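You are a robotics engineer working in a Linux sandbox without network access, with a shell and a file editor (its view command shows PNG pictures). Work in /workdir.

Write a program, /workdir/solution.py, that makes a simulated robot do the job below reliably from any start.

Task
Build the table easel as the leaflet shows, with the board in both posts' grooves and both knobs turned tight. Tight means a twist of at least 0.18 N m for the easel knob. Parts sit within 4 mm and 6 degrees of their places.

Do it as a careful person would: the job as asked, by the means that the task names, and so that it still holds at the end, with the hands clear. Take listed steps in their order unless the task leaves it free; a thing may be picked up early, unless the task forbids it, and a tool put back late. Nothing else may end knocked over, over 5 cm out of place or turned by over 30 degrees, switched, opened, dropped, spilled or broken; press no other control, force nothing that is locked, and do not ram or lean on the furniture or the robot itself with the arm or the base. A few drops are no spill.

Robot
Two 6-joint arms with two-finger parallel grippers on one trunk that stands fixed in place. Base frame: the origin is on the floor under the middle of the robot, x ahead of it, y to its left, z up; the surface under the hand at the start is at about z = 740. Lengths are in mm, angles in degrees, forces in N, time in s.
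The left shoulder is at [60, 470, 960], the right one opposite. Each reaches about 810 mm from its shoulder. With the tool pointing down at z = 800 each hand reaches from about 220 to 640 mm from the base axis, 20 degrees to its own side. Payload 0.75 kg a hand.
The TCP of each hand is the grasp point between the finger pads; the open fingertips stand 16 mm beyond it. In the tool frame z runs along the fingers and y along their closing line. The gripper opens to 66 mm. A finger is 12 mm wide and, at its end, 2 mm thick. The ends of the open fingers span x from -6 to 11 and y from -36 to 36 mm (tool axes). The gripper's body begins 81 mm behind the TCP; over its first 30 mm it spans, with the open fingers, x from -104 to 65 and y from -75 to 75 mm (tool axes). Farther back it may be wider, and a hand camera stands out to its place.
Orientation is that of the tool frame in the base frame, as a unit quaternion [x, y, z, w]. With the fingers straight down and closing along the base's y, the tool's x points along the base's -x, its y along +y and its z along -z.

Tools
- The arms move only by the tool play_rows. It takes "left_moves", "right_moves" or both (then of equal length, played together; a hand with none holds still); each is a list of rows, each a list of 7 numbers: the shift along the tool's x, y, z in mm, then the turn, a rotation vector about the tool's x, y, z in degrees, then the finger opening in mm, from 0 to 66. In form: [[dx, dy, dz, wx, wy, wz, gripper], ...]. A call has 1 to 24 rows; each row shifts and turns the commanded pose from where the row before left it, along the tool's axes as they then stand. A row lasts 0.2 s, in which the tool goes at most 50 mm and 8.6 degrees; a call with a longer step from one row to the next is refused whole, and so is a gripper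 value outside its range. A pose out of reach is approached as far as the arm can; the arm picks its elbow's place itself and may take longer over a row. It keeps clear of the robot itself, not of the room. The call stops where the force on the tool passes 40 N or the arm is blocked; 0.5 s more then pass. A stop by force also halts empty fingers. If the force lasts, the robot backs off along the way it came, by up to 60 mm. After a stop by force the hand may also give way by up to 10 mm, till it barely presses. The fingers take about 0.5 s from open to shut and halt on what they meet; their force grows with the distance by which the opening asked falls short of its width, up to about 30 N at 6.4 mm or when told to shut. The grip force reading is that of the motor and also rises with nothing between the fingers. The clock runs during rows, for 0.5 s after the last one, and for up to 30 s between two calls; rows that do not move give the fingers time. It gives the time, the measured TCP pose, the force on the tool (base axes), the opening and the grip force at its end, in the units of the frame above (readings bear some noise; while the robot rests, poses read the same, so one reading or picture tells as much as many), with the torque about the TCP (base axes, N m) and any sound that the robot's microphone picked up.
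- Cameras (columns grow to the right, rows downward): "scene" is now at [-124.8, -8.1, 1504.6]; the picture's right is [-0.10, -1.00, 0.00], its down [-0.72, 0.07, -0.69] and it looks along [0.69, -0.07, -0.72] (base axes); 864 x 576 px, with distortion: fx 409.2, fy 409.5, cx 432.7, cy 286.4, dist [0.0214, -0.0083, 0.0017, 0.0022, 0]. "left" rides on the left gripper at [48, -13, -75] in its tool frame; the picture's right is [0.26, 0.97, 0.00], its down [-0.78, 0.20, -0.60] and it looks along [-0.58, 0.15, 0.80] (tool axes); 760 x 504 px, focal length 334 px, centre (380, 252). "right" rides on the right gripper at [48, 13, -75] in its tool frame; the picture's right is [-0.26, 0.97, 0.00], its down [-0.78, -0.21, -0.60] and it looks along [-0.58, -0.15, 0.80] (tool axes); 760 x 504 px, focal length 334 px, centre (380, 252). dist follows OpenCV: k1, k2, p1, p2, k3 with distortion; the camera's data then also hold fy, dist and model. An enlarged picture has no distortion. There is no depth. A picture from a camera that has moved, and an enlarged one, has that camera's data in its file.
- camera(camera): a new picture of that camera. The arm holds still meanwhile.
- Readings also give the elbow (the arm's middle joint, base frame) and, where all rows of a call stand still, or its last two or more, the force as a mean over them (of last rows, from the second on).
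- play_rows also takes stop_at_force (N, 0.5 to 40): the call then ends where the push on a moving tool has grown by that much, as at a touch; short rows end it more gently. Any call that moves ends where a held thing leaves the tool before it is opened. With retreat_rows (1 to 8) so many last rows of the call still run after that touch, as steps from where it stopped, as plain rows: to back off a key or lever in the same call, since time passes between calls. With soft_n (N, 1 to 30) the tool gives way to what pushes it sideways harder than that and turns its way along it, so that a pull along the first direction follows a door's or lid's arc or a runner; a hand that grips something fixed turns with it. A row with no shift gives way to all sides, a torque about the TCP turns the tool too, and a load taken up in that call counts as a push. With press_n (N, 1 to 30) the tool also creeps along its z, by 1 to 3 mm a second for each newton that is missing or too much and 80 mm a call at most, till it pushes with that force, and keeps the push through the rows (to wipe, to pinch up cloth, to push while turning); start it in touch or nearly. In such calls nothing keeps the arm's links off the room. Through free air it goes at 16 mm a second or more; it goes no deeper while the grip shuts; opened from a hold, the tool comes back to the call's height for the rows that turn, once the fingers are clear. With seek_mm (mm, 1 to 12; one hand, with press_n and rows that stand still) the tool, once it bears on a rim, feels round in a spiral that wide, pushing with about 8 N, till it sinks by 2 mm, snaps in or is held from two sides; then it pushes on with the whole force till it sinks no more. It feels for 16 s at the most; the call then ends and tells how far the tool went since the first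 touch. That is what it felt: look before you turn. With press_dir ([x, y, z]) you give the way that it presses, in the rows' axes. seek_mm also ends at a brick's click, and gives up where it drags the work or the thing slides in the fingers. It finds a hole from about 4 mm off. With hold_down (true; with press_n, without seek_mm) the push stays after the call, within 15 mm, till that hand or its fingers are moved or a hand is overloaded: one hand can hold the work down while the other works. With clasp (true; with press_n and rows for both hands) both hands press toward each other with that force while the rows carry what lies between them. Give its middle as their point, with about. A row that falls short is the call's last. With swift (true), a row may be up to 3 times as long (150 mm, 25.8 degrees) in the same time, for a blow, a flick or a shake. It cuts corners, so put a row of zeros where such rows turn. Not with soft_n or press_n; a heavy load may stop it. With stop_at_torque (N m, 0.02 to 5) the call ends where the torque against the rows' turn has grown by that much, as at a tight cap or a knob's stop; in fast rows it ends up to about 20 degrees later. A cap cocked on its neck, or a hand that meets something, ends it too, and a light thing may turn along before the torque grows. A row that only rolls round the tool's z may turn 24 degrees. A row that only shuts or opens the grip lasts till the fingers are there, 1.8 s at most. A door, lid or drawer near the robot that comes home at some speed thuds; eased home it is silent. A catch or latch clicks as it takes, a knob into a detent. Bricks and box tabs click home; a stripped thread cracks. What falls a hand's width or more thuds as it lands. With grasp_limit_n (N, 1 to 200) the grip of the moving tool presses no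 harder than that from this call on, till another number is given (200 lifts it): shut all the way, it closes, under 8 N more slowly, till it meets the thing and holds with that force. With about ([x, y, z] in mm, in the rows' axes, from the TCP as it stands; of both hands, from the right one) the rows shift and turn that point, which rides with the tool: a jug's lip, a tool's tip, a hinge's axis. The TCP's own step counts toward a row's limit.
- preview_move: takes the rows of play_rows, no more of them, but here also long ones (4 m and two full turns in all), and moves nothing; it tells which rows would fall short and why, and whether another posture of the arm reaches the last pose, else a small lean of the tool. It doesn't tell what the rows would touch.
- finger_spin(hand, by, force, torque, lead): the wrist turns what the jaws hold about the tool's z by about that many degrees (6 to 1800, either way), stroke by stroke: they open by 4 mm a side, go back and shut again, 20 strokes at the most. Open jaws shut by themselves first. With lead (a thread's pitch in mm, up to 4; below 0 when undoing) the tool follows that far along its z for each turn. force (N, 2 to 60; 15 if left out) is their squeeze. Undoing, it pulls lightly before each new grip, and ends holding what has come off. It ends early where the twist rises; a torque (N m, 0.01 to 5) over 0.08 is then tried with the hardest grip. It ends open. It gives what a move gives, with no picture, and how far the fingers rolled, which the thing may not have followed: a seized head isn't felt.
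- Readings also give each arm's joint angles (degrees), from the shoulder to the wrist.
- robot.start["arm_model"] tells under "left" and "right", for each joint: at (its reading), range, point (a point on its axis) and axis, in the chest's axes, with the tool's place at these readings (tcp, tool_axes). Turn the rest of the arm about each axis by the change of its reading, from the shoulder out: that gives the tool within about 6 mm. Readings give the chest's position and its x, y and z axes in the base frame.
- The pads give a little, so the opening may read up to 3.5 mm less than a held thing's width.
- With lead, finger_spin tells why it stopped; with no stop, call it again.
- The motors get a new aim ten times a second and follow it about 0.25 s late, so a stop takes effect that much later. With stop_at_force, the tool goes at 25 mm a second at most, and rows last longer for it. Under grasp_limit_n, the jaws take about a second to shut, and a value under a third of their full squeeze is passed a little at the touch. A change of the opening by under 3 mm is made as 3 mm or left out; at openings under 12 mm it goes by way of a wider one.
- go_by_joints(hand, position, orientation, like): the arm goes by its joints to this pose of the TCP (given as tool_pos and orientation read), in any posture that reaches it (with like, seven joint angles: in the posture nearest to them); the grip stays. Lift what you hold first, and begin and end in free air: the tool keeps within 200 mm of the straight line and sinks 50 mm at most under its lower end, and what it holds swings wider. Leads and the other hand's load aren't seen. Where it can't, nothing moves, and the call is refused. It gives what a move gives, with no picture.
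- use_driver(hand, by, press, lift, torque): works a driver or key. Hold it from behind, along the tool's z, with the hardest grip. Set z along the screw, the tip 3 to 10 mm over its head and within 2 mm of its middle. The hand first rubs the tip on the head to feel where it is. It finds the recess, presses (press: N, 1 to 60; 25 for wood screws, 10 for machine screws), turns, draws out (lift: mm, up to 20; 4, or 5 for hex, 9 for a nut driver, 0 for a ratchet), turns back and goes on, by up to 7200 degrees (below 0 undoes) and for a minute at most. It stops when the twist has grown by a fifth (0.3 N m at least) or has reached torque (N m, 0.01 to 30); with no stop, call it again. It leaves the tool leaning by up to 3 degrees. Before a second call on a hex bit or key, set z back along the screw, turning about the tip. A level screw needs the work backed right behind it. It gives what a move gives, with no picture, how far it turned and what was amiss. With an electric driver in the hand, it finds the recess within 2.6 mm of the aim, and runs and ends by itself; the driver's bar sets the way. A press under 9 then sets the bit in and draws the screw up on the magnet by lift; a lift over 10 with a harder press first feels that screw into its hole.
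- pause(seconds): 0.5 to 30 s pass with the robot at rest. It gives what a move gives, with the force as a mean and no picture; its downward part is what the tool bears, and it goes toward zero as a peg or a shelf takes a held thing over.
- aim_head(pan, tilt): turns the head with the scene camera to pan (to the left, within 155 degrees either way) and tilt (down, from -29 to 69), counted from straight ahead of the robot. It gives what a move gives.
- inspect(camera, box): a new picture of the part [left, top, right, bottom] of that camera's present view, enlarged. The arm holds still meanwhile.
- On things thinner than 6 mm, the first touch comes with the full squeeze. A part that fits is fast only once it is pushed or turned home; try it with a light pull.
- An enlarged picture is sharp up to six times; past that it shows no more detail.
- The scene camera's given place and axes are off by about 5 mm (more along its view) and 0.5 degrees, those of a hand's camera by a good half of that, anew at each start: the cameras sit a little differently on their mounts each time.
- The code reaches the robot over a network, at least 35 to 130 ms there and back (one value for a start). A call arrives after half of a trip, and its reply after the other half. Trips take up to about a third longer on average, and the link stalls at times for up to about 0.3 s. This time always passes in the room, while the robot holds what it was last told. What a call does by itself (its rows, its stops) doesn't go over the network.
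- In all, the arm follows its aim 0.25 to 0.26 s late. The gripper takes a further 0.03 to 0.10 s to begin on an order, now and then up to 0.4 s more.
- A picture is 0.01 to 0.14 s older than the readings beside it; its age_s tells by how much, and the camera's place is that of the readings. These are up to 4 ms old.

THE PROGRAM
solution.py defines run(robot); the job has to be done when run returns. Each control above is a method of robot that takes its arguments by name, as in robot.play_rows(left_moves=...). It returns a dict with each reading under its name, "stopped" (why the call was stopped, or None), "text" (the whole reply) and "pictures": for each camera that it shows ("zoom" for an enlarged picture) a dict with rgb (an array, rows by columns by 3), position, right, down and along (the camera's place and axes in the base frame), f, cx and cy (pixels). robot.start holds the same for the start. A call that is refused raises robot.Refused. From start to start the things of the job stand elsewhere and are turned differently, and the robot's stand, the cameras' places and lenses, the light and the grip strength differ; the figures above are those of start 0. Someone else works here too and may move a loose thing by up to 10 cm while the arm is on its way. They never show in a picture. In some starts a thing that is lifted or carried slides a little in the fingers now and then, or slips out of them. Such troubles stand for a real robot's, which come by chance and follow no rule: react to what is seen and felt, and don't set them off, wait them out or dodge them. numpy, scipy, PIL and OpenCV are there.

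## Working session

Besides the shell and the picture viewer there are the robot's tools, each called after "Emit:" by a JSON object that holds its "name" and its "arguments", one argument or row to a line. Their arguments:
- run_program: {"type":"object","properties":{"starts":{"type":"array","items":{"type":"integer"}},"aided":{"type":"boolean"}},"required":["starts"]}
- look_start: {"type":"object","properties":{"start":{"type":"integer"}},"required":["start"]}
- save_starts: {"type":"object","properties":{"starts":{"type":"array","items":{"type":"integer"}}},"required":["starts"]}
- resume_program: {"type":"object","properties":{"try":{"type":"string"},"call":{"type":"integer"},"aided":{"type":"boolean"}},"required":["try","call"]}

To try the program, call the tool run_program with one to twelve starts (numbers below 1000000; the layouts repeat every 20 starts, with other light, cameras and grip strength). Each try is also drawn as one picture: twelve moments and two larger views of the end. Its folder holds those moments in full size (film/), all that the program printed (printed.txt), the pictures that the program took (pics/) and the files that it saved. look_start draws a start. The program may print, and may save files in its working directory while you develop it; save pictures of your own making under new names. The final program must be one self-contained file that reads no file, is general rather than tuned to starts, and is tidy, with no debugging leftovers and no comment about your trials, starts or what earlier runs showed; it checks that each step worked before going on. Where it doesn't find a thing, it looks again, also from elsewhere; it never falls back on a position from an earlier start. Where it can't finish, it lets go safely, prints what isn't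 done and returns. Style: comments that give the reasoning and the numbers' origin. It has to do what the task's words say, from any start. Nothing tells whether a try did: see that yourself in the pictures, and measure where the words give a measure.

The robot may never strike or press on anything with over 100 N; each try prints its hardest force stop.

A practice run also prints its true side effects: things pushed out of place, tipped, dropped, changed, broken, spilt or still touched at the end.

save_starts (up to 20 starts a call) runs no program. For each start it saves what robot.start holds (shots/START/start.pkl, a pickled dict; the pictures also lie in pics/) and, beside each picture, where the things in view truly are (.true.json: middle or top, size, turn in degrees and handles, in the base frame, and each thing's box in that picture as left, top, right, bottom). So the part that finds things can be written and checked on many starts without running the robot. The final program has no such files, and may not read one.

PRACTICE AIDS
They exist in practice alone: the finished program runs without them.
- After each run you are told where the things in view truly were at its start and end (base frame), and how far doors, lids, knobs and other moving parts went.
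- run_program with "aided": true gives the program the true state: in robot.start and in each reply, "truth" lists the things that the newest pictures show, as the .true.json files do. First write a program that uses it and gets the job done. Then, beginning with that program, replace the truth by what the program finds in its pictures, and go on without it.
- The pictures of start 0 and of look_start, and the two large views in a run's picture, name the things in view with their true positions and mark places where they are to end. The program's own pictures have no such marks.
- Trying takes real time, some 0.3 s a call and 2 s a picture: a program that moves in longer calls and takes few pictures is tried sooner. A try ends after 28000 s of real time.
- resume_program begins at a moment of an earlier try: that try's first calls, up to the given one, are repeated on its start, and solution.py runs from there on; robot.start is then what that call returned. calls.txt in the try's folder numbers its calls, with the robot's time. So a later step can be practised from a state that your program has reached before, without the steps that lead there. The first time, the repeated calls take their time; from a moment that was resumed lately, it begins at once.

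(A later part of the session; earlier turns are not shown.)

```bash
cd /workdir; cat src/80_skills.py src/90_job.py
```

```text
# ---------------------------------------------------------------------------
# Skills: taking a part, setting it into its place, and moving the base.
# ---------------------------------------------------------------------------

GRIP_FORCE = dict(roll=16, cup=9)      # paper and thin plastic; all else takes the full squeeze


def corners(thing):
    return apply(thing.pose, thing.shape.corners)


class Hands:
    def __init__(self, room):
        self.room, self.planner = room, Planner(room)

    # -- through free air

    def go(self, arm, q):
        for via in self.planner.way(arm, q):
            arm.jump(via)

    def go_to(self, arm, tool, near):
        q = arm.posture(tool, near, 1.0)
        if q is None:
            raise Trouble(f"the {arm.hand} arm doesn't reach")
        self.go(arm, q)

    def home(self, arm):
        """Beside the table's corner, clear of the other arm and of the scene camera's view."""
        return arm.postures(frame(-Z, -X, (250, 520 * arm.side, 1050)))[0]

    def park(self, arm):
        if np.abs(arm.q - self.home(arm)).max() > 8:
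            self.go(arm, self.home(arm))

    def calibrate(self, arm):
        """Looks at the things on the table with the wrist bent and rolled in several ways, from so high
        that the readings' errors do no harm."""
        target = middle(self.room.all("base")[0]) + (0, 120 * arm.side, 0)
        for tilt, swing, roll in ((0, 0, 0), (35, -50, 0), (35, 20, 60), (25, 70, -60)):
            rotation = turn(Z, -35 * arm.side + swing * arm.side) @ turn(Y, -tilt) @ frame(-Z, -X) @ turn(Z, roll)
            sight = (rotation @ arm.camera.local)[:3, 2]
            tool = shift(*target - 220 * unit(sight * (1, 1, 0)) * (1 + sight[2])) @ shift(0, 0, 210) @ rotation
            found = arm.postures(tool, 5)
            if found:
                self.go(arm, min(found, key=strain))
                self.room.look([arm])

    # -- taking

    def pick(self, plan, rise):
        arm, part, grasp = plan.arm, plan.part, plan.grasp
        arm.set_grip(grasp.opening)
        self.go_to(arm, grasp.approach(part.pose)[0], plan.start)
        part.loosen((2, 2, 0.5), (0.3, 0.3, 1.5))
        for step in (1, 2):
            self.room.look([arm], [corners(part)], [part])
            tools = grasp.approach(part.pose)
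            arm.move(tools[step], pace=4, free=step == 1)
        if tools[3:]:
            arm.move(*tools[3:], pace=5, free=False)
            part.pose = arm.tool.pose @ inverse(grasp.local)
        else:
            arm.settle(tools[2], [PINCH], 1.3, 2)
        note("at grasp", difference(arm.tool.pose, part.pose @ grasp.local))
        arm.set_grip(0, GRIP_FORCE.get(part.name, 200))
        note("closed", arm.opening, grasp.width)
        if not max(1.0, grasp.width - 4.5) < arm.opening < grasp.width + 4:       # the pads give by 3.5 mm at most
            raise Trouble(f"the fingers didn't close on the {part.name}")
        self.take_hold(arm, part, grasp)
        arm.move(shift(0, 0, rise) @ arm.tool.pose, free=False)
        self.check_hold(arm, [corners(part)], 1.5)
        note("lifted", arm.opening, difference(part.local, inverse(grasp.local), grasp.point))

    def take_hold(self, arm, part, grasp):
        """The closing fingers centre the part and square it up."""
        part.attach(arm.tool)
        point, axis = apply(part.local, grasp.point), part.local[:3, :3] @ grasp.axis
        part.local = shift(0, -point[1]) @ turn(np.cross(axis, Y), angle_between(axis, Y), point) @ part.local
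        part.allow((0.4, 0.2, 0.4), (0.3, 0.5, 0.3), grasp.point)
        part.guesses, arm.held, arm.grasp = [], part, grasp

    def check_hold(self, arm, spots, slide, *wanted):
        """Looks how the part lies in the fingers, where it may have moved by some `slide` mm."""
        if arm.opening < max(1.0, arm.grasp.width - 4.5):
            raise Trouble(f"the {arm.held.name} has left the fingers")
        arm.held.loosen(slide * np.array([1, 0.4, 1]), slide * np.array([1, 2, 1]))
        self.room.look([arm], spots, [arm.held, *wanted])

    # -- setting in

    def carry(self, arm, goal):
        """To above the goal, in the best way for the part as it now lies in the hand."""
        arm.grasp.local = inverse(arm.held.local)
        plan = self.planner.transfer(arm.held, None, 0, goal)
        if not plan:
            raise Trouble(f"the {arm.hand} hand can't bring the {arm.held.name} there as it holds it")
        self.go_to(arm, shift(0, 0, goal.depth + HOVER) @ plan.end @ arm.grasp.local, plan.arrival)

    def tool_for(self, arm, goal, height):
        """The tool's pose that holds the part so high over its place."""
        return shift(0, 0, height) @ goal.nearest(arm.held.pose) @ inverse(arm.held.local)

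    def tips(self, arm, goal):
        """The held part's tips in the tool's axes."""
        return apply(inverse(arm.tool.pose), goal.tips_of(arm.held.pose))

    def watch(self, arm, goal, slide):
        spot = np.r_[goal.tips_of(arm.held.pose), goal.marks() + goal.depth * Z]
        self.check_hold(arm, [spot], slide, *goal.supports())
        note("   seen", goal.miss(arm.held.pose).ravel(), difference(arm.held.pose, goal.nearest(arm.held.pose))[3:])

    def enter(self, arm, goal):
        """Lines the tips up just over the rim and lowers them. The arm is too soft to slide them sideways
        on the rim, so where they land on it they are lifted and lined up anew."""
        part = arm.held
        self.watch(arm, goal, 1.5)
        for attempt in range(9):
            tips = self.tips(arm, goal)
            arm.move(self.tool_for(arm, goal, goal.depth + 5), point=tips.mean(0), pace=4, free=attempt == 0)
            self.watch(arm, goal, 0.3 if attempt == 0 else 1)
            # From the fourth try on the aim wanders, in case the pictures mislead.
            aside = turn(Z, 137 * attempt)[:3, 0] * 0.3 * max(0, attempt - 2)
            tips = self.tips(arm, goal)
            arm.settle(shift(*aside) @ self.tool_for(arm, goal, goal.depth + 2.5), tips, 0.65, 6)
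            note("   settled", goal.miss(part.pose).ravel())
            arm.nudge(shift(*aside) @ self.tool_for(arm, goal, goal.depth - 6), tips, free=False)
            note("   pushed", attempt, goal.miss(part.pose).ravel())
            if goal.miss(part.pose)[:, 2].max() < goal.depth - 2.5:
                self.watch(arm, goal, 0.7)
                if goal.miss(part.pose)[:, 2].max() < goal.depth - 2.5:
                    return
        raise Trouble(f"the {part.name} doesn't go in")

    def slide_home(self, arm, goal):
        """In short pushes, so that a jam builds up little force: the arm gives a mm for each 0.75 N."""
        part, stalls = arm.held, 0
        while stalls < 3:
            height = goal.miss(part.pose)[:, 2].mean()
            if height < 0.8:
                return
            arm.move(self.tool_for(arm, goal, max(height - 22, 0) - 3 - 3 * stalls),
                     point=self.tips(arm, goal).mean(0), pace=4, free=False)
            note("   slid", goal.miss(part.pose).ravel())
            if height - goal.miss(part.pose)[:, 2].mean() < 2:
                stalls += 1
                self.watch(arm, goal, 1)

    def let_go(self, arm, goal):
        part = arm.held
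        arm.relax()
        arm.set_grip(arm.grasp.opening)
        arm.held = None
        part.attach(self.room.all("base")[0])
        part.guesses = [part.local]
        part.pose = goal.nearest(part.pose)
        part.allow(0.25, 0.3, apply(inverse(part.pose), goal.marks().mean(0)))
        part.loosen(0.8, 1.2)
        arm.move(arm.tool.pose @ shift(0, 0, -STANDOFF), pace=5)
        self.room.look([arm], [corners(part)], [part])
        note("END", part.name, goal.miss(part.pose).ravel(), difference(part.pose, goal.nearest(part.pose))[3:])

    # -- moving the base

    def drag(self, base, path):
        """Slides the base along a path with a hand's fingertips in each cup recess."""
        arms = self.room.arms
        runs = self.planner.drag(base, path)
        for arm, (tools, postures) in zip(arms, runs):
            arm.set_grip(DRAG_OPENING)
            self.go(arm, postures[0])
        planned = base.pose
        base.loosen((2, 2, 0), (0, 0, 1))
        self.room.look(arms, [corners(base)], [base])
        if gap(base.pose, planned)[0] > 6:
            raise Trouble("the base has moved")
        for arm, (tools, _) in zip(arms, runs):
            arm.move(base.pose @ inverse(planned) @ tools[1], pace=5, free=False)
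        holes = [apply(inverse(base.pose) @ arm.tool.pose, PINCH) for arm in arms]
        paths = [arm.trace(tools[1:-1], arm.q) for arm, (tools, _) in zip(arms, runs)]
        if None in paths:
            raise Trouble("the hands can't both reach the base")
        leads = np.zeros((2, 6))
        for k in [*range(1, len(path)), len(path) - 1]:
            moves = {}
            for arm, postures, lead in zip(arms, paths, leads):
                aims = arm.aims_along(np.linspace(arm.q, postures[k], 5))[1:]
                moves[arm.hand + "_moves"] = arm.rows([aim + lead for aim in np.linspace(arm.aim - lead, aims[-1], 5)[1:]])
            reply = self.room.robot.play_rows(**moves)
            for arm in arms:
                arm.read(reply)
            if reply["stopped"]:
                for arm in arms:
                    arm.aim = None
                break
            # The soft joints trail under the base's friction; the aims lead by what they trailed, up to some 10 N.
            limit = np.array([4.5, 1.2, 1.2, 2, 1.2, 1])
            leads = np.clip(leads + 0.8 * np.array([postures[k] - arm.q for arm, postures in zip(arms, paths)]), -limit, limit)
            note("   dragged", k, *[difference(arm.tool.pose, arm.model(postures[k]))[:3] for arm, postures in zip(arms, paths)], leads[:, :3].ravel())
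        tips = [apply(arm.tool.pose, PINCH) for arm in arms]
        swung = turn(Z, heading(tips[1] - tips[0]) - heading(holes[1] - holes[0]))
        base.pose = shift(*(np.mean(tips, 0) - apply(swung, np.mean(holes, 0)))[:2], BASE_TOP) @ swung
        for arm in arms:
            arm.relax()
        for arm in arms:
            arm.move(shift(0, 0, STANDOFF) @ arm.tool.pose, free=False)
        base.loosen((4, 4, 0), (0, 0, 3))
        self.room.look(arms, [corners(base)], [base])
        note("base", base.pose[:2, 3], heading(base.pose[:3, 0]), "wanted", path[-1][:2, 3], heading(path[-1][:3, 0]))

# ---------------------------------------------------------------------------
# The job, in the leaflet's order.
# ---------------------------------------------------------------------------

class PostTops:
    """A frame midway between the two posts' tops, with x toward the right one. The posts have some play
    in their sockets, and board and rail have to meet them where they stand."""

    def __init__(self, goals):
        self.goals = goals

    @property
    def pose(self):
        left, right = (apply(goal.part.pose, (0, 0, POST_LENGTH)) for goal in self.goals)
        return frame(Z, right - left, (left + right) / 2)


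class Builder:
    def __init__(self, robot):
        self.room = Room(robot)
        self.hands = Hands(self.room)
        self.planner = self.hands.planner
        self.goals = []

    @property
    def base(self):
        return self.room.all("base")[0]

    def prepare(self):
        room = self.room
        for arm in room.arms:
            room.fit_camera(arm)
            arm.jump(self.hands.home(arm))
        room.face_table()
        room.take_stock()
        if room.missing():
            raise Trouble(f"not found: {room.missing()}")
        for arm in room.arms:
            self.hands.calibrate(arm)
            self.hands.park(arm)

    def list_goals(self):
        """Of each pair the place that is harder to reach from the parts' tray comes first."""
        base, sides = self.base, dict(left=-1, right=1)
        forks = [Goal(f"{side} fork", "fork", base, shift(sides[side] * FORK_X, FORK_Y, -SLOT_DEPTH) @ turn(Z, 90),
                      SLOT_DEPTH, alike=turns(Z, 2)) for side in ("right", "left")]
        roll = Goal("paper roll", "roll", base, shift(0, FORK_Y, NOTCH_FLOOR + 5 - SLOT_DEPTH) @ turn(Y, 90), 18,
                    [(0, 0, -FORK_X), (0, 0, FORK_X)], [a @ b for a in turns(Z, 12) for b in turns(X, 2)], forks)
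        posts = [Goal(f"{side} post", "post", base, shift(s * POST_X, 0, -SOCKET_DEPTH) @ turn(Z, 90 + 90 * s),
                      SOCKET_DEPTH) for side, s in sides.items()]
        tops = PostTops(posts)
        board = Goal("board", "board", tops, shift(0, 0, -BOARD_HEIGHT / 2), BOARD_HEIGHT,
                     [(s * BOARD_WIDTH / 2, 0, -BOARD_HEIGHT / 2) for s in (-1, 1)],
                     [a @ b for a in turns(Z, 2) for b in turns(X, 2)], posts)
        rail = Goal("rail", "rail", tops, shift(0, 0, RAIL_THICKNESS / 2), STUD_LENGTH,
                    [(s * POST_X, 0, -RAIL_THICKNESS / 2) for s in (-1, 1)],
                    [a @ b for a in turns(Z, 2) for b in turns(X, 2)], posts)
        knobs = [Goal(f"{side} knob", "knob", tops, shift(s * POST_X, 0, RAIL_THICKNESS), STUD_LENGTH - RAIL_THICKNESS,
                      alike=turns(Z, 12), under=posts) for side, s in sides.items()]
        cups = [Goal(f"{side} cup", "cup", base, shift(sides[side] * CUP_X, CUP_Y, -RECESS_DEPTH), RECESS_DEPTH,
                     alike=turns(Z, 16)) for side in ("right", "left")]
        self.goals = [*forks, roll, *posts, board, rail, *knobs, *cups]

    # -- the base

    def base_path(self):
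        """Both studs are in reach of a hand from above only if the base lies across, near the table's edge.
        It is turned midway between the trays, by a quarter turn or so at a time, with its corners on the table."""
        right, left = sorted((corners(tray)[:, 1] for tray in self.room.all("tray")), key=np.mean)
        between, spare = (right.max() + left.min()) / 2, max(0, (left.min() - right.max()) / 2 - 145)
        place = shift(self.room.near_edge() + 80, np.clip(0, between - spare, between + spare), BASE_TOP) @ turn(Z, -90)
        distance, angle = gap(place, self.base.pose)
        if distance < 14 and angle < 7:
            return None
        marks = [self.base.pose]
        if angle > 25:
            now = heading(self.base.pose[:3, 0])
            rest = wrap(-90 - now)
            pivot = shift(self.room.near_edge() + 128, between, BASE_TOP)
            marks += [pivot @ turn(Z, now), pivot @ turn(Z, now + (rest if angle < 110 else rest / 2))]
        if angle < 110:
            marks.append(place)
        path = marks[:1]
        for a, b in zip(marks, marks[1:]):
            count = int(np.dot(gap(a, b), (1, 1.7)) / 16) + 1      # a recess goes 1.7 mm for each degree
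            path += [blend(a, b, k / count) for k in range(1, count + 1)]
        return path

    def place_base(self):
        for _ in range(5):
            path = self.base_path()
            if path is None:
                return
            self.hands.drag(self.base, path)
            self.survey()

    # -- the parts

    def survey(self):
        for arm in self.room.arms:
            self.hands.park(arm)
        self.room.review()
        checkpoint(self)

    def rise(self, part):
        """How far a part has to be lifted to be free."""
        inside = [goal.depth - goal.miss(part.pose)[:, 2].min() for goal in self.goals[:5] + self.goals[-2:]
                  if goal.kind == part.name and np.abs(goal.miss(part.pose)[:, :2]).max() < 6]
        return max([30] + [depth + HOVER for depth in inside])

    def stations(self, goal):
        """Places where a part can be put down to be taken anew, by the other hand or from another side."""
        if goal.kind == "post":
            return [Goal("socket", "post", self.base, goal.local @ spin, goal.depth) for spin in turns(Z, 4)[1:]]
        if goal.kind == "fork":
            return [other for other in self.goals if other.kind == "fork" and other is not goal and not other.part]
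        if goal.kind == "knob":
            return [Goal("rail's top", "knob", goal.parent, shift(x, 0, RAIL_THICKNESS), 0, alike=turns(Z, 12),
                         under=goal.under) for x in (-50, -25, 0)]
        return []

    def plan(self, goal):
        loose = [part for part in self.room.all(goal.kind) if all(part is not other.part for other in self.goals)]

        def last_leg(part, start, rise):
            return self.planner.transfer(part, start, rise, goal, knob_grasps(start) if goal.kind == "knob" else None)

        plans = [plan for plan in (last_leg(part, part.pose, self.rise(part)) for part in loose) if plan]
        for station in self.stations(goal) if not plans else ():
            for part in loose:
                first = self.planner.transfer(part, part.pose, self.rise(part), station)
                second = first and last_leg(part, first.end, max(30, station.depth + HOVER))
                if second:
                    plans.append(first._replace(cost=first.cost + second.cost))
        if not plans:
            raise Trouble(f"no hand can bring a {goal.kind} to its place")
        plan = min(plans, key=lambda plan: plan.cost)
        note("PLAN", goal.title, "->", plan.goal.title, round(plan.cost, 1), plan.arm.hand, plan.grasp.point, plan.start.round(), plan.arrival.round())
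        return plan

    def fill(self, goal):
        for _ in range(4):
            plan = self.plan(goal)
            arm, part = plan.arm, plan.part
            self.hands.pick(plan, self.rise(part))
            self.hands.carry(arm, plan.goal)
            self.hands.enter(arm, plan.goal)
            self.hands.slide_home(arm, plan.goal)
            self.hands.let_go(arm, plan.goal)
            if plan.goal is goal and np.abs(goal.miss(part.pose)).max() < 2.5:
                goal.part = part
            self.survey()
            if goal.part:
                return
        raise Trouble(f"the {goal.title} isn't in its place")

    def build(self):
        if not self.goals:
            self.prepare()
            self.list_goals()
        self.place_base()
        for goal in self.goals:
            if not goal.part and goal.kind != "knob":
                self.fill(goal)


def run(robot):
    Builder(robot).build()
```

```bash
cd /workdir; cat dev/logger.py dev/build.sh dev/lib.py dev/t13.py dev/mont.py; ls runs; ls runs/013_start0 | head -80
```

```text
# ---- development only: record every call ----
import pickle as _pk, sys as _sys, time as _tm, base64 as _b64, traceback as _tb
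np.set_printoptions(precision=2,suppress=True,linewidth=220,legacy='1.25')
class _Rec:
    def __init__(s,robot):
        s._r=robot; s.Refused=robot.Refused; s.start=robot.start; s._f=open('log.pkl','wb'); s.n=_N0; s._put('start',{},robot.start)
    def _put(s,n,k,r):
        if isinstance(r,dict): r={**r,'pictures':{c:{a:b for a,b in p.items() if a!='rgb'} for c,p in r.get('pictures',{}).items()}}
        _pk.dump((n,k,r),s._f); s._f.flush()
    def __getattr__(s,n):
        def call(**k):
            s.n+=1
            try: r=getattr(s._r,n)(**k)
            except s.Refused as e:
                s.n-=1; note('REFUSED',n,str(e)[:200]); raise
            s._put(n,k,r)
            if r.get('stopped'): note('STOPPED',n,r['stopped'])
            if 'sound' in r and r['sound']: note('SOUND',r['sound'])
            return r
        return call
def trace_fit(fit,tag=''):
    ims=[]
    for v in dict.fromkeys(t.view for t in fit.traces):
        im=np.clip(v.rgb[:,:,::-1],0,255).astype('u1').copy()
        for t in fit.traces:
            if t.view is v:
                px=v.project(apply(t.body.pose,t.points))[0]
                for p,h in zip(px,t.hits()): cv2.circle(im,(int(p[0]*16),int(p[1]*16)),16,(0,255,0) if h else (255,0,255),-1,cv2.LINE_AA,4)
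        ims.append(cv2.copyMakeBorder(im,0,576-im.shape[0],0,864-im.shape[1],0))
    if ims and len(ims)<5: cv2.imwrite('fit%03d%s.jpg'%(_rec.n,tag[:1]),np.hstack(ims),[cv2.IMWRITE_JPEG_QUALITY,80])
    note('      fit',tag,' '.join('%s %.2f'%(b.name,fit.firmness(b)) for b in dict.fromkeys(t.body for t in fit.traces) if fit.lengths([b])[1]>20 and fit.firmness(b)<0.65),'|',*[fit.moved(b) for b in fit.free if b.name in('tool','head')])
def checkpoint(B):
    R=B.room; T=R.things; ix=lambda t:T.index(t) if t in T else None
    d=dict(n=_rec.n,things=[(t.name,t.local if t.parent in T else t.pose,ix(t.parent),t.play,t.pivot) for t in T],head=R.head.local,goals=[ix(g.part) for g in B.goals],
           arms=[{k:getattr(a,k) for k in('errors','covariance','trails','balance','grip','aim','q')}|dict(cam=a.camera.local) for a in R.arms])
    _pk.dump(d,open('ck%03d.pkl'%_rec.n,'wb')); note('CHECKPOINT')
def restore(robot):
    B=Builder(robot); R=B.room; d=_pk.loads(_b64.b64decode(_CK)); R.head.local=d['head']
    for a,s in zip(R.arms,d['arms']):
        a.camera.local=s.pop('cam'); a.__dict__.update(s); a.update_bodies()
    R.things=[Body(n,SHAPES[n],l) for n,l,*_ in d['things']]
    for t,(n,l,p,play,pivot) in zip(R.things,d['things']): t.parent=None if p is None else R.things[p]; t.play=t.doubt=play; t.pivot=pivot
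    R.face_table(); B.list_goals()
    for g,k in zip(B.goals,d['goals']): g.part=None if k is None else R.things[k]
    return B
_run=run
def run(robot):
    global _out,_rec,note
    _rec=_Rec(robot); _out=open('notes.txt','w'); t0=_tm.time()
    def note(*a): print('[%d]'%_rec.n,*a,file=_out,flush=True)
    try:
        if 'experiment' in globals(): experiment(restore(_rec) if _CK else Builder(_rec))
        elif _CK: restore(_rec).build()
        else: _run(_rec)
    except Exception as e:
        note(_tb.format_exc()); print('CRASH',repr(e)[:200])
    finally: print('calls %d wall %.0f s'%(_rec.n,_tm.time()-t0))
#!/bin/bash
# build.sh [experiment file or -] [checkpoint file]
cd /workdir
{ cat src/[0-9]*.py; [ -n "$1" ] && [ "$1" != - ] && cat $1
  if [ -n "$2" ]; then echo "_CK='$(base64 -w0 $2)'"; echo "_N0=$(basename $2 .pkl | sed 's/ck0*//')"; else echo "_CK=None;_N0=0"; fi
  cat dev/logger.py; } > solution.py
python3 -c "import runpy; runpy.run_path('solution.py')"
import glob, json, pickle, sys, os
import numpy as np, cv2
np.set_printoptions(precision=2,suppress=True,linewidth=200)
for _f in sorted(glob.glob('/workdir/src/[0-9]*.py')): exec(compile(open(_f).read(),_f,'exec'))
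sys.path.insert(0,'/workdir/dev')
from mont import mont
def loadpic(p):
    c=json.load(open(p+'.json')); c['rgb']=cv2.imread(p+'.png')[:,:,::-1]; return c
exec(open('/workdir/dev/draw.py').read())
def truth_bodies(i,things=None):
    T=things or json.load(open(f'/workdir/shots/{i}/pics/000_scene.true.json'))['things']; out=[]
    ry=[t['yaw'] for t in T if t['name']=='paper roll'][0]
    for t in T:
        n=t['name'].split()[-1]
        if n not in SHAPES: continue
        sh=SHAPES[n]; mid=(sh.corners.min(0)+sh.corners.max(0))/2
        if n=='tray': t={**t,'yaw':t['yaw']+90,'centre':[*t['centre'][:2],748]}
        yaw=t['yaw']; R={'fork':turn(X,-90),'board':turn(X,-90),'roll':turn(Y,90),'post':turn(Y,90)@turn(Z,180)}.get(n,np.eye(4))
        if n=='post': yaw=ry
        out.append(Body(n,SHAPES[n],shift(*t['centre'])@turn(Z,yaw)@R@shift(*-mid)))
    return out
def rundir(n=None):
    return sorted(glob.glob('/workdir/runs/*'))[-1] if n is None else glob.glob('/workdir/runs/%03d_*'%int(n))[0]
def readlog(d):
    f=open(glob.glob(d+'/**/log.pkl',recursive=True)[0],'rb'); L=[]
    while True:
        try: L.append(pickle.load(f))
        except EOFError: return L
def callpic(d,k): return loadpic(glob.glob(d+'/pics/%03d_*.png'%k)[0][:-4])
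exec(open('/workdir/dev/lib.py').read())
import time
note=lambda *a:print("    ",*a) if a[0]=="drag" or "-v" in os.environ.get("V","") else print("    ",*a[1:7],end="")
checkpoint=trace_fit=lambda *a:None
class R: pass
def mock(i):
    r=R(); r.start=pickle.load(open(f'/workdir/shots/{i}/start.pkl','rb')); B=Builder(r); room=B.room
    for a in room.arms:
        a.camera.local=inverse(forward(a.side,a.q))@stated_pose(r.start['pictures'][a.hand]); a.q=B.hands.home(a); a.update_bodies()
    room.things=truth_bodies(i); B.list_goals(); return B
def dry(i):
    B=mock(i); room=B.room; P=B.planner; print('start',i)
    if room.missing(): print('   missing',room.missing()); return
    while (path:=B.base_path()):
        t=time.time(); P.drag(B.base,path); B.base.pose=path[-1]; print('    drag %.1fs'%(time.time()-t),len(path),path[-1][:2,3])
    for g in B.goals:
        while not g.part:
            t=time.time()
            try: p=B.plan(g)
            except Trouble as e:
                print('   FAIL',g.title,e); part=[x for x in room.all(g.kind) if all(x is not o.part for o in B.goals)][0]; part.pose=g.poses()[0]; g.part=part; break
            t1=time.time(); a=p.arm; a.opening=p.grasp.opening; n=[]
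            try:
                n.append(len(P.way(a,p.start))); tools=p.grasp.approach(p.part.pose); tools.append(shift(0,0,B.rise(p.part))@tools[-1]); a.q=a.trace(tools,p.start)[-1]; a.opening=p.grasp.width; a.update_bodies()
                p.part.parent=a.tool; p.part.local=inverse(p.grasp.local); a.held=p.part
                n.append(len(P.way(a,p.arrival))); a.held=None; p.part.parent=None; p.part.local=p.end
                a.q=a.trace(P.setting(p.end@p.grasp.local,p.goal),p.arrival)[-1]; a.opening=p.grasp.opening; a.update_bodies()
                n.append(len(P.way(a,B.hands.home(a))))
            except Trouble as e: print('   FAIL way',n,e)
            a.held=None; p.part.parent=None; p.part.local=p.end; a.q=B.hands.home(a); a.update_bodies()
            print('         plan %.1fs ways %.1fs'%(t1-t,time.time()-t1),n,'z',(p.end@p.grasp.local)[:3,2])
            if p.goal is g: g.part=p.part
if __name__=='__main__':
  for i in map(int,sys.argv[1:]): dry(i)
import sys,cv2,glob,numpy as np
def mont(ims,cols,out,scale=1):
    h=max(i.shape[0] for i in ims);w=max(i.shape[1] for i in ims)
    ims=[cv2.copyMakeBorder(i,0,h-i.shape[0],0,w-i.shape[1],0) for i in ims]
    while len(ims)%cols: ims.append(np.zeros_like(ims[0]))
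    m=np.vstack([np.hstack(ims[i:i+cols]) for i in range(0,len(ims),cols)])
    if scale!=1: m=cv2.resize(m,None,fx=scale,fy=scale,interpolation=cv2.INTER_AREA)
    cv2.imwrite(out,m)
if __name__=='__main__':
    cols=int(sys.argv[1]);scale=float(sys.argv[2]);ims=[]
    for f in sys.argv[3:]:
        i=cv2.imread(f); cv2.putText(i,f.split('/')[-1][:-4],(5,22),0,0.8,(0,255,255),2); ims.append(i)
    mont(ims,cols,'/workdir/dev/a.png',scale)
002_start0
003_start0
004_start0
005_start7
006_start0
007_start0
007_start2
007_start9
008_start0
009_start0
010_start0
011_start0
011_start16
011_start8
012_start15
012_start5
013_start0
013_start1
013_start12
013_start8
calls.txt
ck064.pkl
ck086.pkl
ck137.pkl
ck174.pkl
ck211.pkl
film
film.png
fit023.jpg
fit025.jpg
fit027.jpg
fit030.jpg
fit032.jpg
fit034.jpg
fit036.jpg
fit044.jpg
fit060.jpg
fit063.jpg
fit071.jpg
fit082.jpg
fit085.jpg
fit091.jpg
fit094.jpg
fit099.jpg
fit103.jpg
fit106.jpg
fit115.jpg
fit121.jpg
fit127.jpg
fit133.jpg
fit135.jpg
fit141.jpg
fit144.jpg
fit151.jpg
fit157.jpg
fit160.jpg
fit164.jpg
fit170.jpg
fit173.jpg
fit178.jpg
fit181.jpg
fit186.jpg
fit190.jpg
fit193.jpg
fit202.jpg
fit208.jpg
fit210.jpg
fit215.jpg
fit218.jpg
fit223.jpg
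fit223a.jpg
log.pkl
notes.txt
pics
printed.txt
solution.py
```

```bash
cd /workdir; grep -v "cand\|nudge" runs/013_start8/notes.txt | cut -c1-190 | tail -75; echo; tail -22 runs/013_start1/notes.txt | cut -c1-220
```

```text
[194] PLAN left fork -> left fork 7.7 left [-0.01 -2.71 46.01] [-27.  32.  99.  -5.  68. -23.] [-25.  38. 111.  87. -61. -34.]
[198]       fit   | [-0.17  0.07 -0.25  0.21 -0.06  0.22]
[201]       fit   | [-0.3   0.35  0.21  0.07  0.04  0.03]
[202] at grasp [ 0.45  0.56  0.04  0.06  0.02 -0.07]
[203] closed 32.8 34
[206]       fit  cup 0.36 | [-0.09  0.05 -0.23  0.03  0.   -0.02]
[206] lifted 32.8 [ 0.65  0.08 -0.01 -0.33  0.15  0.02]
[207] REFUSED go_by_joints it found no way there; nothing moved
[208] REFUSED go_by_joints it found no way there; nothing moved
[213]       fit  rail 0.53 post 0.44 post 0.52 knob 0.17 | [ 0.02 -0.16 -0.16 -0.18 -0.18 -0.21]
[213]    seen [ 1.12  0.89 35.55] [ 0.55  0.08 -0.03]
[216]       fit  roll 0.20 post 0.52 | [-0.1   0.15  0.17  0.08  0.05  0.  ]
[216]    seen [ 1.6  -0.27 29.16] [-0.18 -0.24  0.23]
[222]    settled [-0.88  0.47 23.56]
[223]    pushed 0 [ 0.27 -0.26 19.94]
[226]       fit  post 0.54 | [ 0.24 -0.15  0.19  0.04 -0.03  0.04]
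[226]    seen [ 0.02  0.01 26.8 ] [0.4  0.35 0.09]
[227]    settled [ 0.14  0.4  25.44]
[228]    pushed 1 [ 1.42 -0.23 20.39]
[231]       fit  roll 0.27 post 0.52 | [-0.3  -0.05 -0.1   0.03 -0.01 -0.03]
[231]    seen [-0.26 -0.02 26.38] [ 0.25 -0.15  0.07]
[234]    settled [-0.21  0.1  24.73]
[235]    pushed 2 [ 0.24  0.39 17.36]
[237]       fit  roll 0.38 knob 0.44 | [ 0.04 -0.14  0.09 -0.05  0.02 -0.  ]
[237]    seen [ 0.16  0.4  17.08] [ 0.65  0.04 -0.38]
[238]    slid [ 0.52  0.31 -0.38]
[243]       fit  roll 0.35 knob 0.14 | [-0.34 -0.09  0.36 -0.03 -0.31 -0.01]
[243] END fork [0.34 0.2  0.04] [0.35 0.22 0.06]
[245]       fit  fork 0.49 fork 0.54 |
[246]    refind fork 0.96 [ 0.37 -1.55  0.71 -1.06 -0.09  0.51]
[246] CHECKPOINT
[246] PLAN paper roll -> paper roll 3.2 right [0. 0. 0.] [ 19.  21. 113.  -6.  36.  28.] [ 64.  44.  70. -32.  47.  -8.]
[250]       fit   | [ 0.22  1.13 -0.87 -0.12  0.3  -0.04]
[253]       fit   | [-0.32 -0.08  0.22 -0.06  0.04  0.08]
[254] at grasp [ 0.29 -0.4  -2.03  0.04  0.32  0.05]
[255] closed 41.4 42
[258]       fit   | [-0.26  0.16 -0.12  0.04  0.07 -0.05]
[258] lifted 41.4 [-0.05 -0.01 -1.94 -0.52 -0.28  0.16]
[262]       fit  base 0.55 board 0.52 cup 0.56 fork 0.51 | [-0.02  0.65  0.9  -0.25 -0.18 -0.23]
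[262]    seen [-1.43 -1.93 29.37 -1.63 -1.91 30.87] [-0.47  0.02 -0.06]
[265]       fit  base 0.54 cup 0.59 cup 0.57 fork 0.56 | [-0.37  0.02  0.23 -0.05 -0.07 -0.01]
[265]    seen [-0.55  0.39 22.67 -0.8   0.4  22.16] [ 0.16 -0.01 -0.08]
[271]    settled [ 0.18  0.69 20.78  0.75  0.67 20.52]
[272]    pushed 0 [ 0.25 -0.28  9.92 -0.16 -0.26 11.39]
[274]       fit  base 0.52 cup 0.56 fork 0.50 | [-0.05  0.18  0.08  0.02 -0.05 -0.01]
[274]    seen [ 0.29 -0.13  9.96 -0.13 -0.1  11.33] [-0.43  0.01 -0.13]
[275]    slid [ 0.15  1.31 -0.33  0.61  1.29 -0.68]
[280]       fit  fork 0.64 | [-0.15 -0.66  0.23 -0.07  0.12 -0.1 ]
[280] END roll [ 0.46  2.2  -0.27  0.34  2.21  0.74] [-0.31  0.01 -0.04]
[283]       fit  fork 0.54 |
[283] CHECKPOINT
[283] PLAN left post -> left post 4.5 right [  0.   0. 160.] [  28.   46.   68.   -0.   65. -147.] [  55.   44.   86.  -47.  -51. -145.]
[287]       fit astray post 0.57 post 0.27 | [-0.25  1.52  0.35  0.23 -0.15  0.2 ]
[287]    refind post 0.56 [-0.05 -0.74 -2.03  0.38  0.93 -0.28]
[287]       fit  post 0.61 post 0.36 | [-1.29  1.47  0.31  0.3  -0.24  0.16]
[287] Traceback (most recent call last):
  File "solution.py", line 2013, in run
    else: _run(_rec)
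          ~~~~^^^^^^
  File "solution.py", line 1957, in run
    Builder(robot).build()
    ~~~~~~~~~~~~~~~~~~~~^^
  File "solution.py", line 1953, in build
    self.fill(goal)
    ~~~~~~~~~^^^^^^
  File "solution.py", line 1934, in fill
    self.hands.pick(plan, self.rise(part))
    ~~~~~~~~~~~~~~~^^^^^^^^^^^^^^^^^^^^^^^
  File "solution.py", line 1636, in pick
    self.room.look([arm], [corners(part)], [part])
    ~~~~~~~~~~~~~~^^^^^^^^^^^^^^^^^^^^^^^^^^^^^^^^
  File "solution.py", line 1102, in look
    raise Trouble(f"the {thing.name} isn't where it was expected")
<run_path>.Trouble: the post isn't where it was expected


  File "solution.py", line 2013, in run
    else: _run(_rec)
          ~~~~^^^^^^
  File "solution.py", line 1957, in run
    Builder(robot).build()
    ~~~~~~~~~~~~~~~~~~~~^^
  File "solution.py", line 1950, in build
    self.place_base()
    ~~~~~~~~~~~~~~~^^
  File "solution.py", line 1883, in place_base
    self.hands.drag(self.base, path)
    ~~~~~~~~~~~~~~~^^^^^^^^^^^^^^^^^
  File "solution.py", line 1783, in drag
    arm.relax()
    ~~~~~~~~~^^
  File "solution.py", line 975, in relax
    self.play([self.aim_for(self.q)] * 2)
    ~~~~~~~~~^^^^^^^^^^^^^^^^^^^^^^^^^^^^
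  File "solution.py", line 911, in play
    raise Trouble(f"the {self.hand} arm can't move so: {refusal}")
<run_path>.Trouble: the right arm can't move so: row 1 steps farther than a row can; nothing moved
```

View /workdir/runs/013_start0/fit223a.jpg

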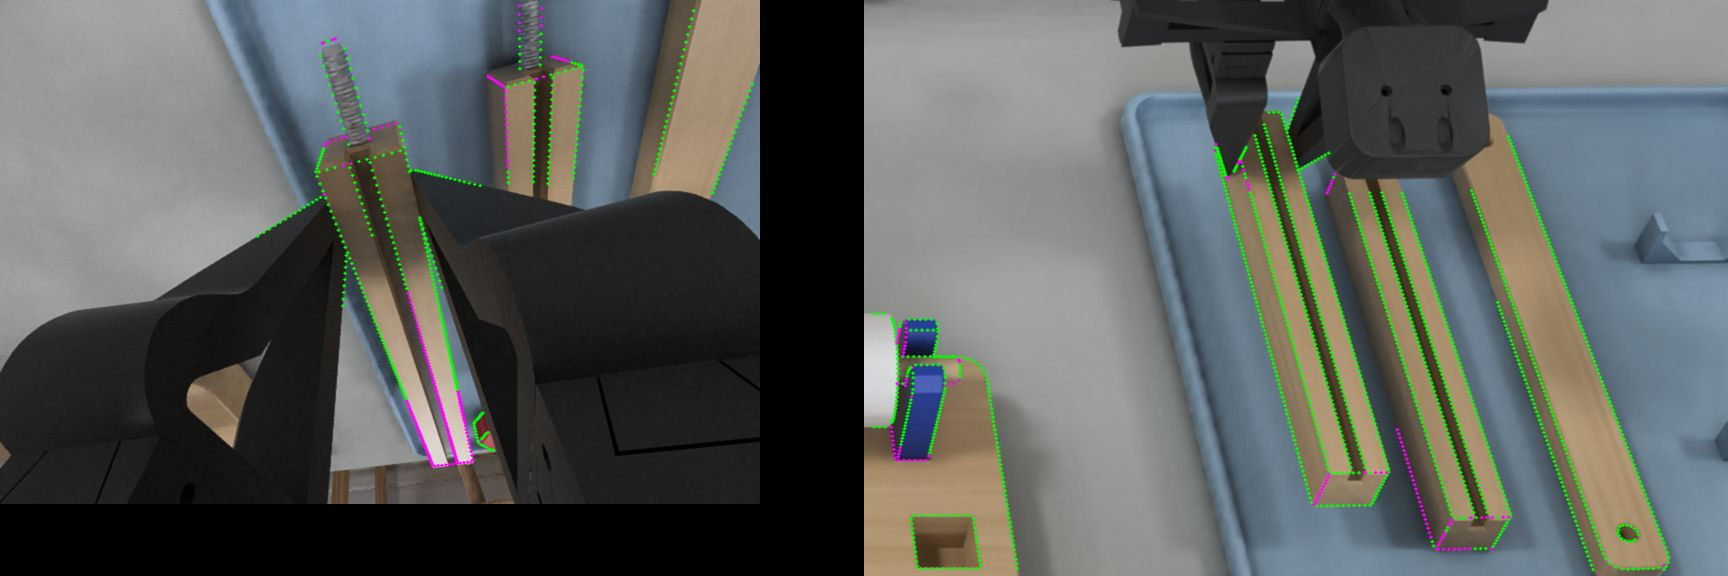

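```bash
cd /workdir; grep  "dragged\|^\[[0-9]*\] base\|drag \|STOP" runs/013_start8/notes.txt | cut -c1-170 | head -60; grep  "dragged\|^\[[0-9]*\] base\|STOP" runs/013_start1/notes.txt | cut -c1-170 | tail -22;  grep  "dragged\|^\[[0-9]*\] base\|STOP" runs/013_start12/notes.txt | cut -c1-170 | tail -22
```

```text
[42] drag 4.6 8 [array([-39.,  49.,  61.,   4.,  59.,  -0.]), array([ 62.,  52.,  57.,  -0.,  53., 151.])]
[42] drag 4.7 11 [array([ -39.,   48.,   64.,    4.,   57., -150.]), array([ 62.,  52.,  57.,  -0.,  53., 151.])]
[42] drag 4.7 15 [array([-39.,  49.,  61.,   4.,  59.,  -0.]), array([  62.,   52.,   57.,   -0.,   53., -149.])]
[42] drag 4.7 15 [array([-39.,  48.,  64.,   4.,  57., 150.]), array([  62.,   52.,   57.,   -0.,   53., -149.])]
[42] drag 4.7 19 [array([ -39.,   48.,   64.,    4.,   57., -150.]), array([  62.,   52.,   57.,   -0.,   53., -149.])]
[42] drag 5.3 25 [array([ -39.,   48.,   63.,    4.,   58., -100.]), array([ 62.,  52.,  57.,  -0.,  53., 151.])]
[42] drag 6.3 29 [array([ -39.,   48.,   63.,    4.,   58., -100.]), array([ 62.,  52.,  57.,  -0.,  53., 151.])]
[42] drag 6.4 30 [array([ -39.,   48.,   63.,    4.,   58., -100.]), array([  62.,   52.,   57.,   -0.,   53., -149.])]
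[53]    dragged 1 [6.77 1.7  5.46] [ 7.52 -1.38  2.41] [-0.38  0.16  0.52  0.5   0.17 -0.07]
[54]    dragged 2 [9.63 4.51 7.32] [10.91 -3.82  3.15] [-1.15  0.79  0.35  1.38  0.36  0.02]
[55]    dragged 3 [11.38  8.12  7.21] [13.6  -4.46  4.82] [-2.17  1.2   0.27  2.28  0.72  0.01]
[56]    dragged 4 [11.58  7.78  7.24] [13.23 -4.1   5.77] [-3.2   1.2   0.88  3.27  1.08  0.17]
[57]    dragged 5 [9.04 4.21 7.32] [ 9.34 -1.43  5.88] [-3.96  1.2   1.17  3.94  1.2   0.22]
[58]    dragged 6 [-3.53 -7.7   7.56] [-11.2    9.47   5.78] [-3.31  1.2   1.01  2.93  1.2   0.45]
[59]    dragged 7 [ -6.32 -14.25   7.64] [-20.79  12.07   4.81] [-2.1   1.2   1.2   1.18  1.2   0.74]
[60]    dragged 8 [ -7.36 -16.62   7.56] [-26.5   15.1    4.92] [-0.57  1.2   1.2  -1.09  1.2   1.2 ]
[61]    dragged 9 [-1.53 -8.86  8.18] [-20.83  14.47   8.79] [ 0.14  1.2   1.2  -3.    1.2   1.2 ]
[62]    dragged 10 [ 3.68 -4.51  8.77] [-15.22  14.86   9.55] [ 0.27  1.2   1.2  -4.5   1.2   1.2 ]
[63]    dragged 11 [10.06  0.9  10.99] [-16.41  14.42  10.42] [-0.47  1.2   1.2  -4.5   1.2   1.2 ]
[64]    dragged 12 [19.5   3.25 10.53] [-17.1   15.66   9.98] [-2.04  1.2   1.2  -4.5   1.2   1.2 ]
[65] STOPPED play_rows stopped in row 4 (right hand): the arm was blocked (hand on something outside); the commanded pose is now the measured one
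[74] base [372.58  51.5 ] -124.25930060723984 wanted [330.52  25.72] -89.99999999991002
[77] drag 0.9 13 [array([-46.,  33.,  91.,   5.,  57.,   0.]), array([  65.,   45.,   67.,   -0.,   67., -149.])]
[77] drag 1.4 21 [array([ -46.,   32.,   93.,    5.,   56., -150.]), array([  65.,   45.,   67.,   -0.,   67., -149.])]
[77] drag 1.6 22 [array([-46.,  33.,  91.,   5.,  57.,   0.]), array([  65.,   38.,   82.,   -0.,   47., -149.])]
[77] drag 2.1 30 [array([ -46.,   32.,   93.,    5.,   56., -150.]), array([ 65.,  38.,  82.,  -0.,  47., 151.])]
[87]    dragged 1 [-4.39 -2.91 -0.71] [-1.36 -0.63  0.23] [ 0.48  0.07 -0.29 -0.14  0.14 -0.23]
[88]    dragged 2 [5.44 1.74 2.12] [-8.6   7.85  1.25] [-0.05  0.18 -0.06 -0.95  0.06  0.08]
[89]    dragged 3 [8.6  1.94 6.22] [-11.97  10.17   4.56] [-0.69  0.72  0.13 -2.27  0.32  0.33]
[90]    dragged 4 [12.21  2.81  8.33] [-15.13  12.14   7.68] [-1.77  1.2   0.42 -3.81  0.96  0.4 ]
[91]    dragged 5 [24.25  9.09  8.41] [-25.88  20.4    7.58] [-4.01  1.2   1.2  -4.5   1.2   0.76]
[92]    dragged 6 [22.92  8.83  8.39] [-11.57  11.9    8.25] [-4.5   1.2   1.2  -4.5   1.2   0.92]
[93]    dragged 7 [14.12  6.94  7.7 ] [3.31 3.   8.23] [-4.5   1.2   1.2  -4.46  1.2   0.95]
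[94] STOPPED play_rows stopped in row 4 (left hand): the force on the tool passed its limit at 40 N (the readings are from after the stop); the commanded pose is now the 
[103] base [363.12  42.65] -96.55499346801024 wanted [331.25  24.66] -89.99999999991
[106] drag 1.1 30 [array([ -52.,   29.,  100.,    5.,   53., -149.]), array([ 61.,  39.,  79.,  -1.,  61., 151.])]
[116]    dragged 1 [5.76 3.13 0.55] [3.33 1.32 1.07] [-0.68  0.1  -0.07  0.18 -0.07  0.34]
[117]    dragged 2 [8.39 4.74 3.41] [3.35 1.83 4.65] [-1.54  0.5  -0.13  0.34  0.39  0.29]
[118]    dragged 3 [14.66  8.51  4.5 ] [4.95 4.35 7.13] [-3.17  0.93 -0.02  0.64  0.84  0.79]
[119]    dragged 3 [14.55  8.53  4.39] [4.68 4.43 7.22] [-4.5   1.2   0.06  0.77  1.2   1.09]
[126] base [346.47  32.75] -93.63351128926776 wanted [331.29  24.91] -89.999999999911
[129] drag 0.6 14 [array([-56.,  29.,  98.,   5.,  54.,   0.]), array([  62.,   36.,   84.,   -1.,   58., -148.])]
[129] drag 1.1 30 [array([ -56.,   28.,  100.,    5.,   53., -149.]), array([ 61.,  36.,  85.,  -1.,  58., 151.])]
[139]    dragged 1 [ 4.72  2.38 -0.31] [1.97 0.74 0.59] [-0.46 -0.02 -0.02  0.06  0.02  0.07]
[140]    dragged 2 [6.34 4.39 2.61] [1.61 2.05 3.66] [-1.3   0.29 -0.08  0.17  0.3   0.23]
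[141]    dragged 2 [6.29 4.25 2.77] [1.41 1.93 3.65] [-2.04  0.63 -0.15  0.17  0.59  0.35]
[148] base [339.88  29.22] -91.92890456220839 wanted [331.41  24.26] -89.99999999991098
[57]    dragged 9 [-15.64 -13.04   9.1 ] [-3.96  8.75  6.97] [2.85 1.2  1.2  0.16 1.2  1.2 ]
[58]    dragged 10 [-13.36 -13.67   9.54] [0.24 6.9  8.43] [ 4.25  1.2   1.2  -0.28  1.2   1.2 ]
[59]    dragged 11 [-14.13 -12.95   9.89] [4.29 3.57 8.28] [ 4.5   1.2   1.2  -0.17  1.2   1.2 ]
[60]    dragged 12 [-15.52 -12.86   9.65] [ 8.8  -1.62  8.19] [4.5  1.2  1.2  0.45 1.2  1.2 ]
[61]    dragged 13 [-18.21 -15.15   9.6 ] [13.63 -6.31  8.31] [4.5  1.2  1.2  1.72 1.2  1.2 ]
[62] STOPPED play_rows stopped in row 3 (left hand): the arm was blocked (hand on something outside); the commanded pose is now the measured one
[71] base [391.11  -5.82] -54.49807410845158 wanted [351.67   0.  ] -89.99999999990999
[85]    dragged 1 [-2.12 -0.16 -1.11] [-1.98  1.81  0.26] [ 0.23 -0.09  0.   -0.25 -0.04  0.13]
[86]    dragged 2 [-7.89 -7.69  1.19] [ 4.07 -0.6   0.13] [ 1.14 -0.1   0.18  0.08 -0.04  0.14]
[87]    dragged 3 [-8.83 -8.    6.71] [ 5.47 -0.55  4.48] [ 2.12  0.66 -0.12  0.45  0.33  0.26]
[88]    dragged 4 [-15.76 -16.65   7.61] [14.95 -4.46  5.38] [4.18 1.12 0.35 1.7  0.62 0.73]
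[89] STOPPED play_rows stopped in row 4 (left hand): the arm was blocked (hand on something outside); the commanded pose is now the measured one
[98] base [392.81  -4.39] -64.17846954803726 wanted [350.42   0.  ] -89.99999999990999
[112]    dragged 1 [-1.67  0.67  0.49] [-1.31  2.45  0.64] [ 0.16  0.05 -0.01 -0.29  0.    0.11]
[113]    dragged 2 [-8.88 -7.59  0.57] [ 5.2  -2.5  -0.23] [ 1.03 -0.01  0.21  0.36 -0.03  0.14]
[114]    dragged 3 [-10.92 -10.08   4.7 ] [ 7.86 -1.54  4.46] [2.32 0.51 0.05 0.81 0.22 0.49]
[115]    dragged 4 [-18.83 -16.34   5.87] [16.67 -5.93  5.19] [4.43 0.99 0.17 2.35 0.54 0.87]
[116]    dragged 5 [-1.71 -8.4   8.91] [13.56 -3.32  7.64] [4.5  1.2  0.52 3.47 1.2  1.08]
[117]    dragged 6 [11.25 -3.46  8.64] [18.53 -3.03  7.28] [3.87 1.2  1.09 4.5  1.2  1.2 ]
[118]    dragged 7 [14.08  7.85  5.95] [4.13 1.09 7.38] [2.45 1.2  0.88 4.5  1.2  1.16]
[119]    dragged 8 [21.38  8.08  4.75] [13.77 -0.97  7.35] [0.33 1.2  1.19 4.5  1.2  1.2 ]
[120]    dragged 8 [20.57  8.25  4.87] [13.49 -0.97  7.35] [-1.59  1.2   1.2   4.5   1.2   1.2 ]
[53]    dragged 1 [ 4.3   3.01 -0.12] [7.72 0.83 4.7 ] [-0.5  -0.02  0.02  0.41  0.03  0.68]
[54]    dragged 2 [4.94 2.17 3.3 ] [ 7.41 -0.11  7.55] [-0.87  0.25  0.1   0.85  0.63  0.68]
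[55]    dragged 3 [6.07 2.81 4.96] [9.08 0.55 8.91] [-1.44  0.83 -0.11  1.41  1.19  1.04]
[56]    dragged 4 [12.02  4.44  5.61] [10.06  2.39  9.76] [-2.4   1.09  0.45  2.    1.2   1.2 ]
[57]    dragged 5 [7.05 2.44 5.71] [ 7.95  1.82 10.36] [-3.04  1.2   0.62  2.41  1.2   1.2 ]
[58]    dragged 6 [6.76 2.66 5.99] [ 6.    2.86 12.17] [-3.65  1.2   0.7   2.67  1.2   1.2 ]
[59]    dragged 6 [6.65 2.86 6.  ] [ 5.88  3.18 12.06] [-4.24  1.2   0.74  2.97  1.2   1.2 ]
```

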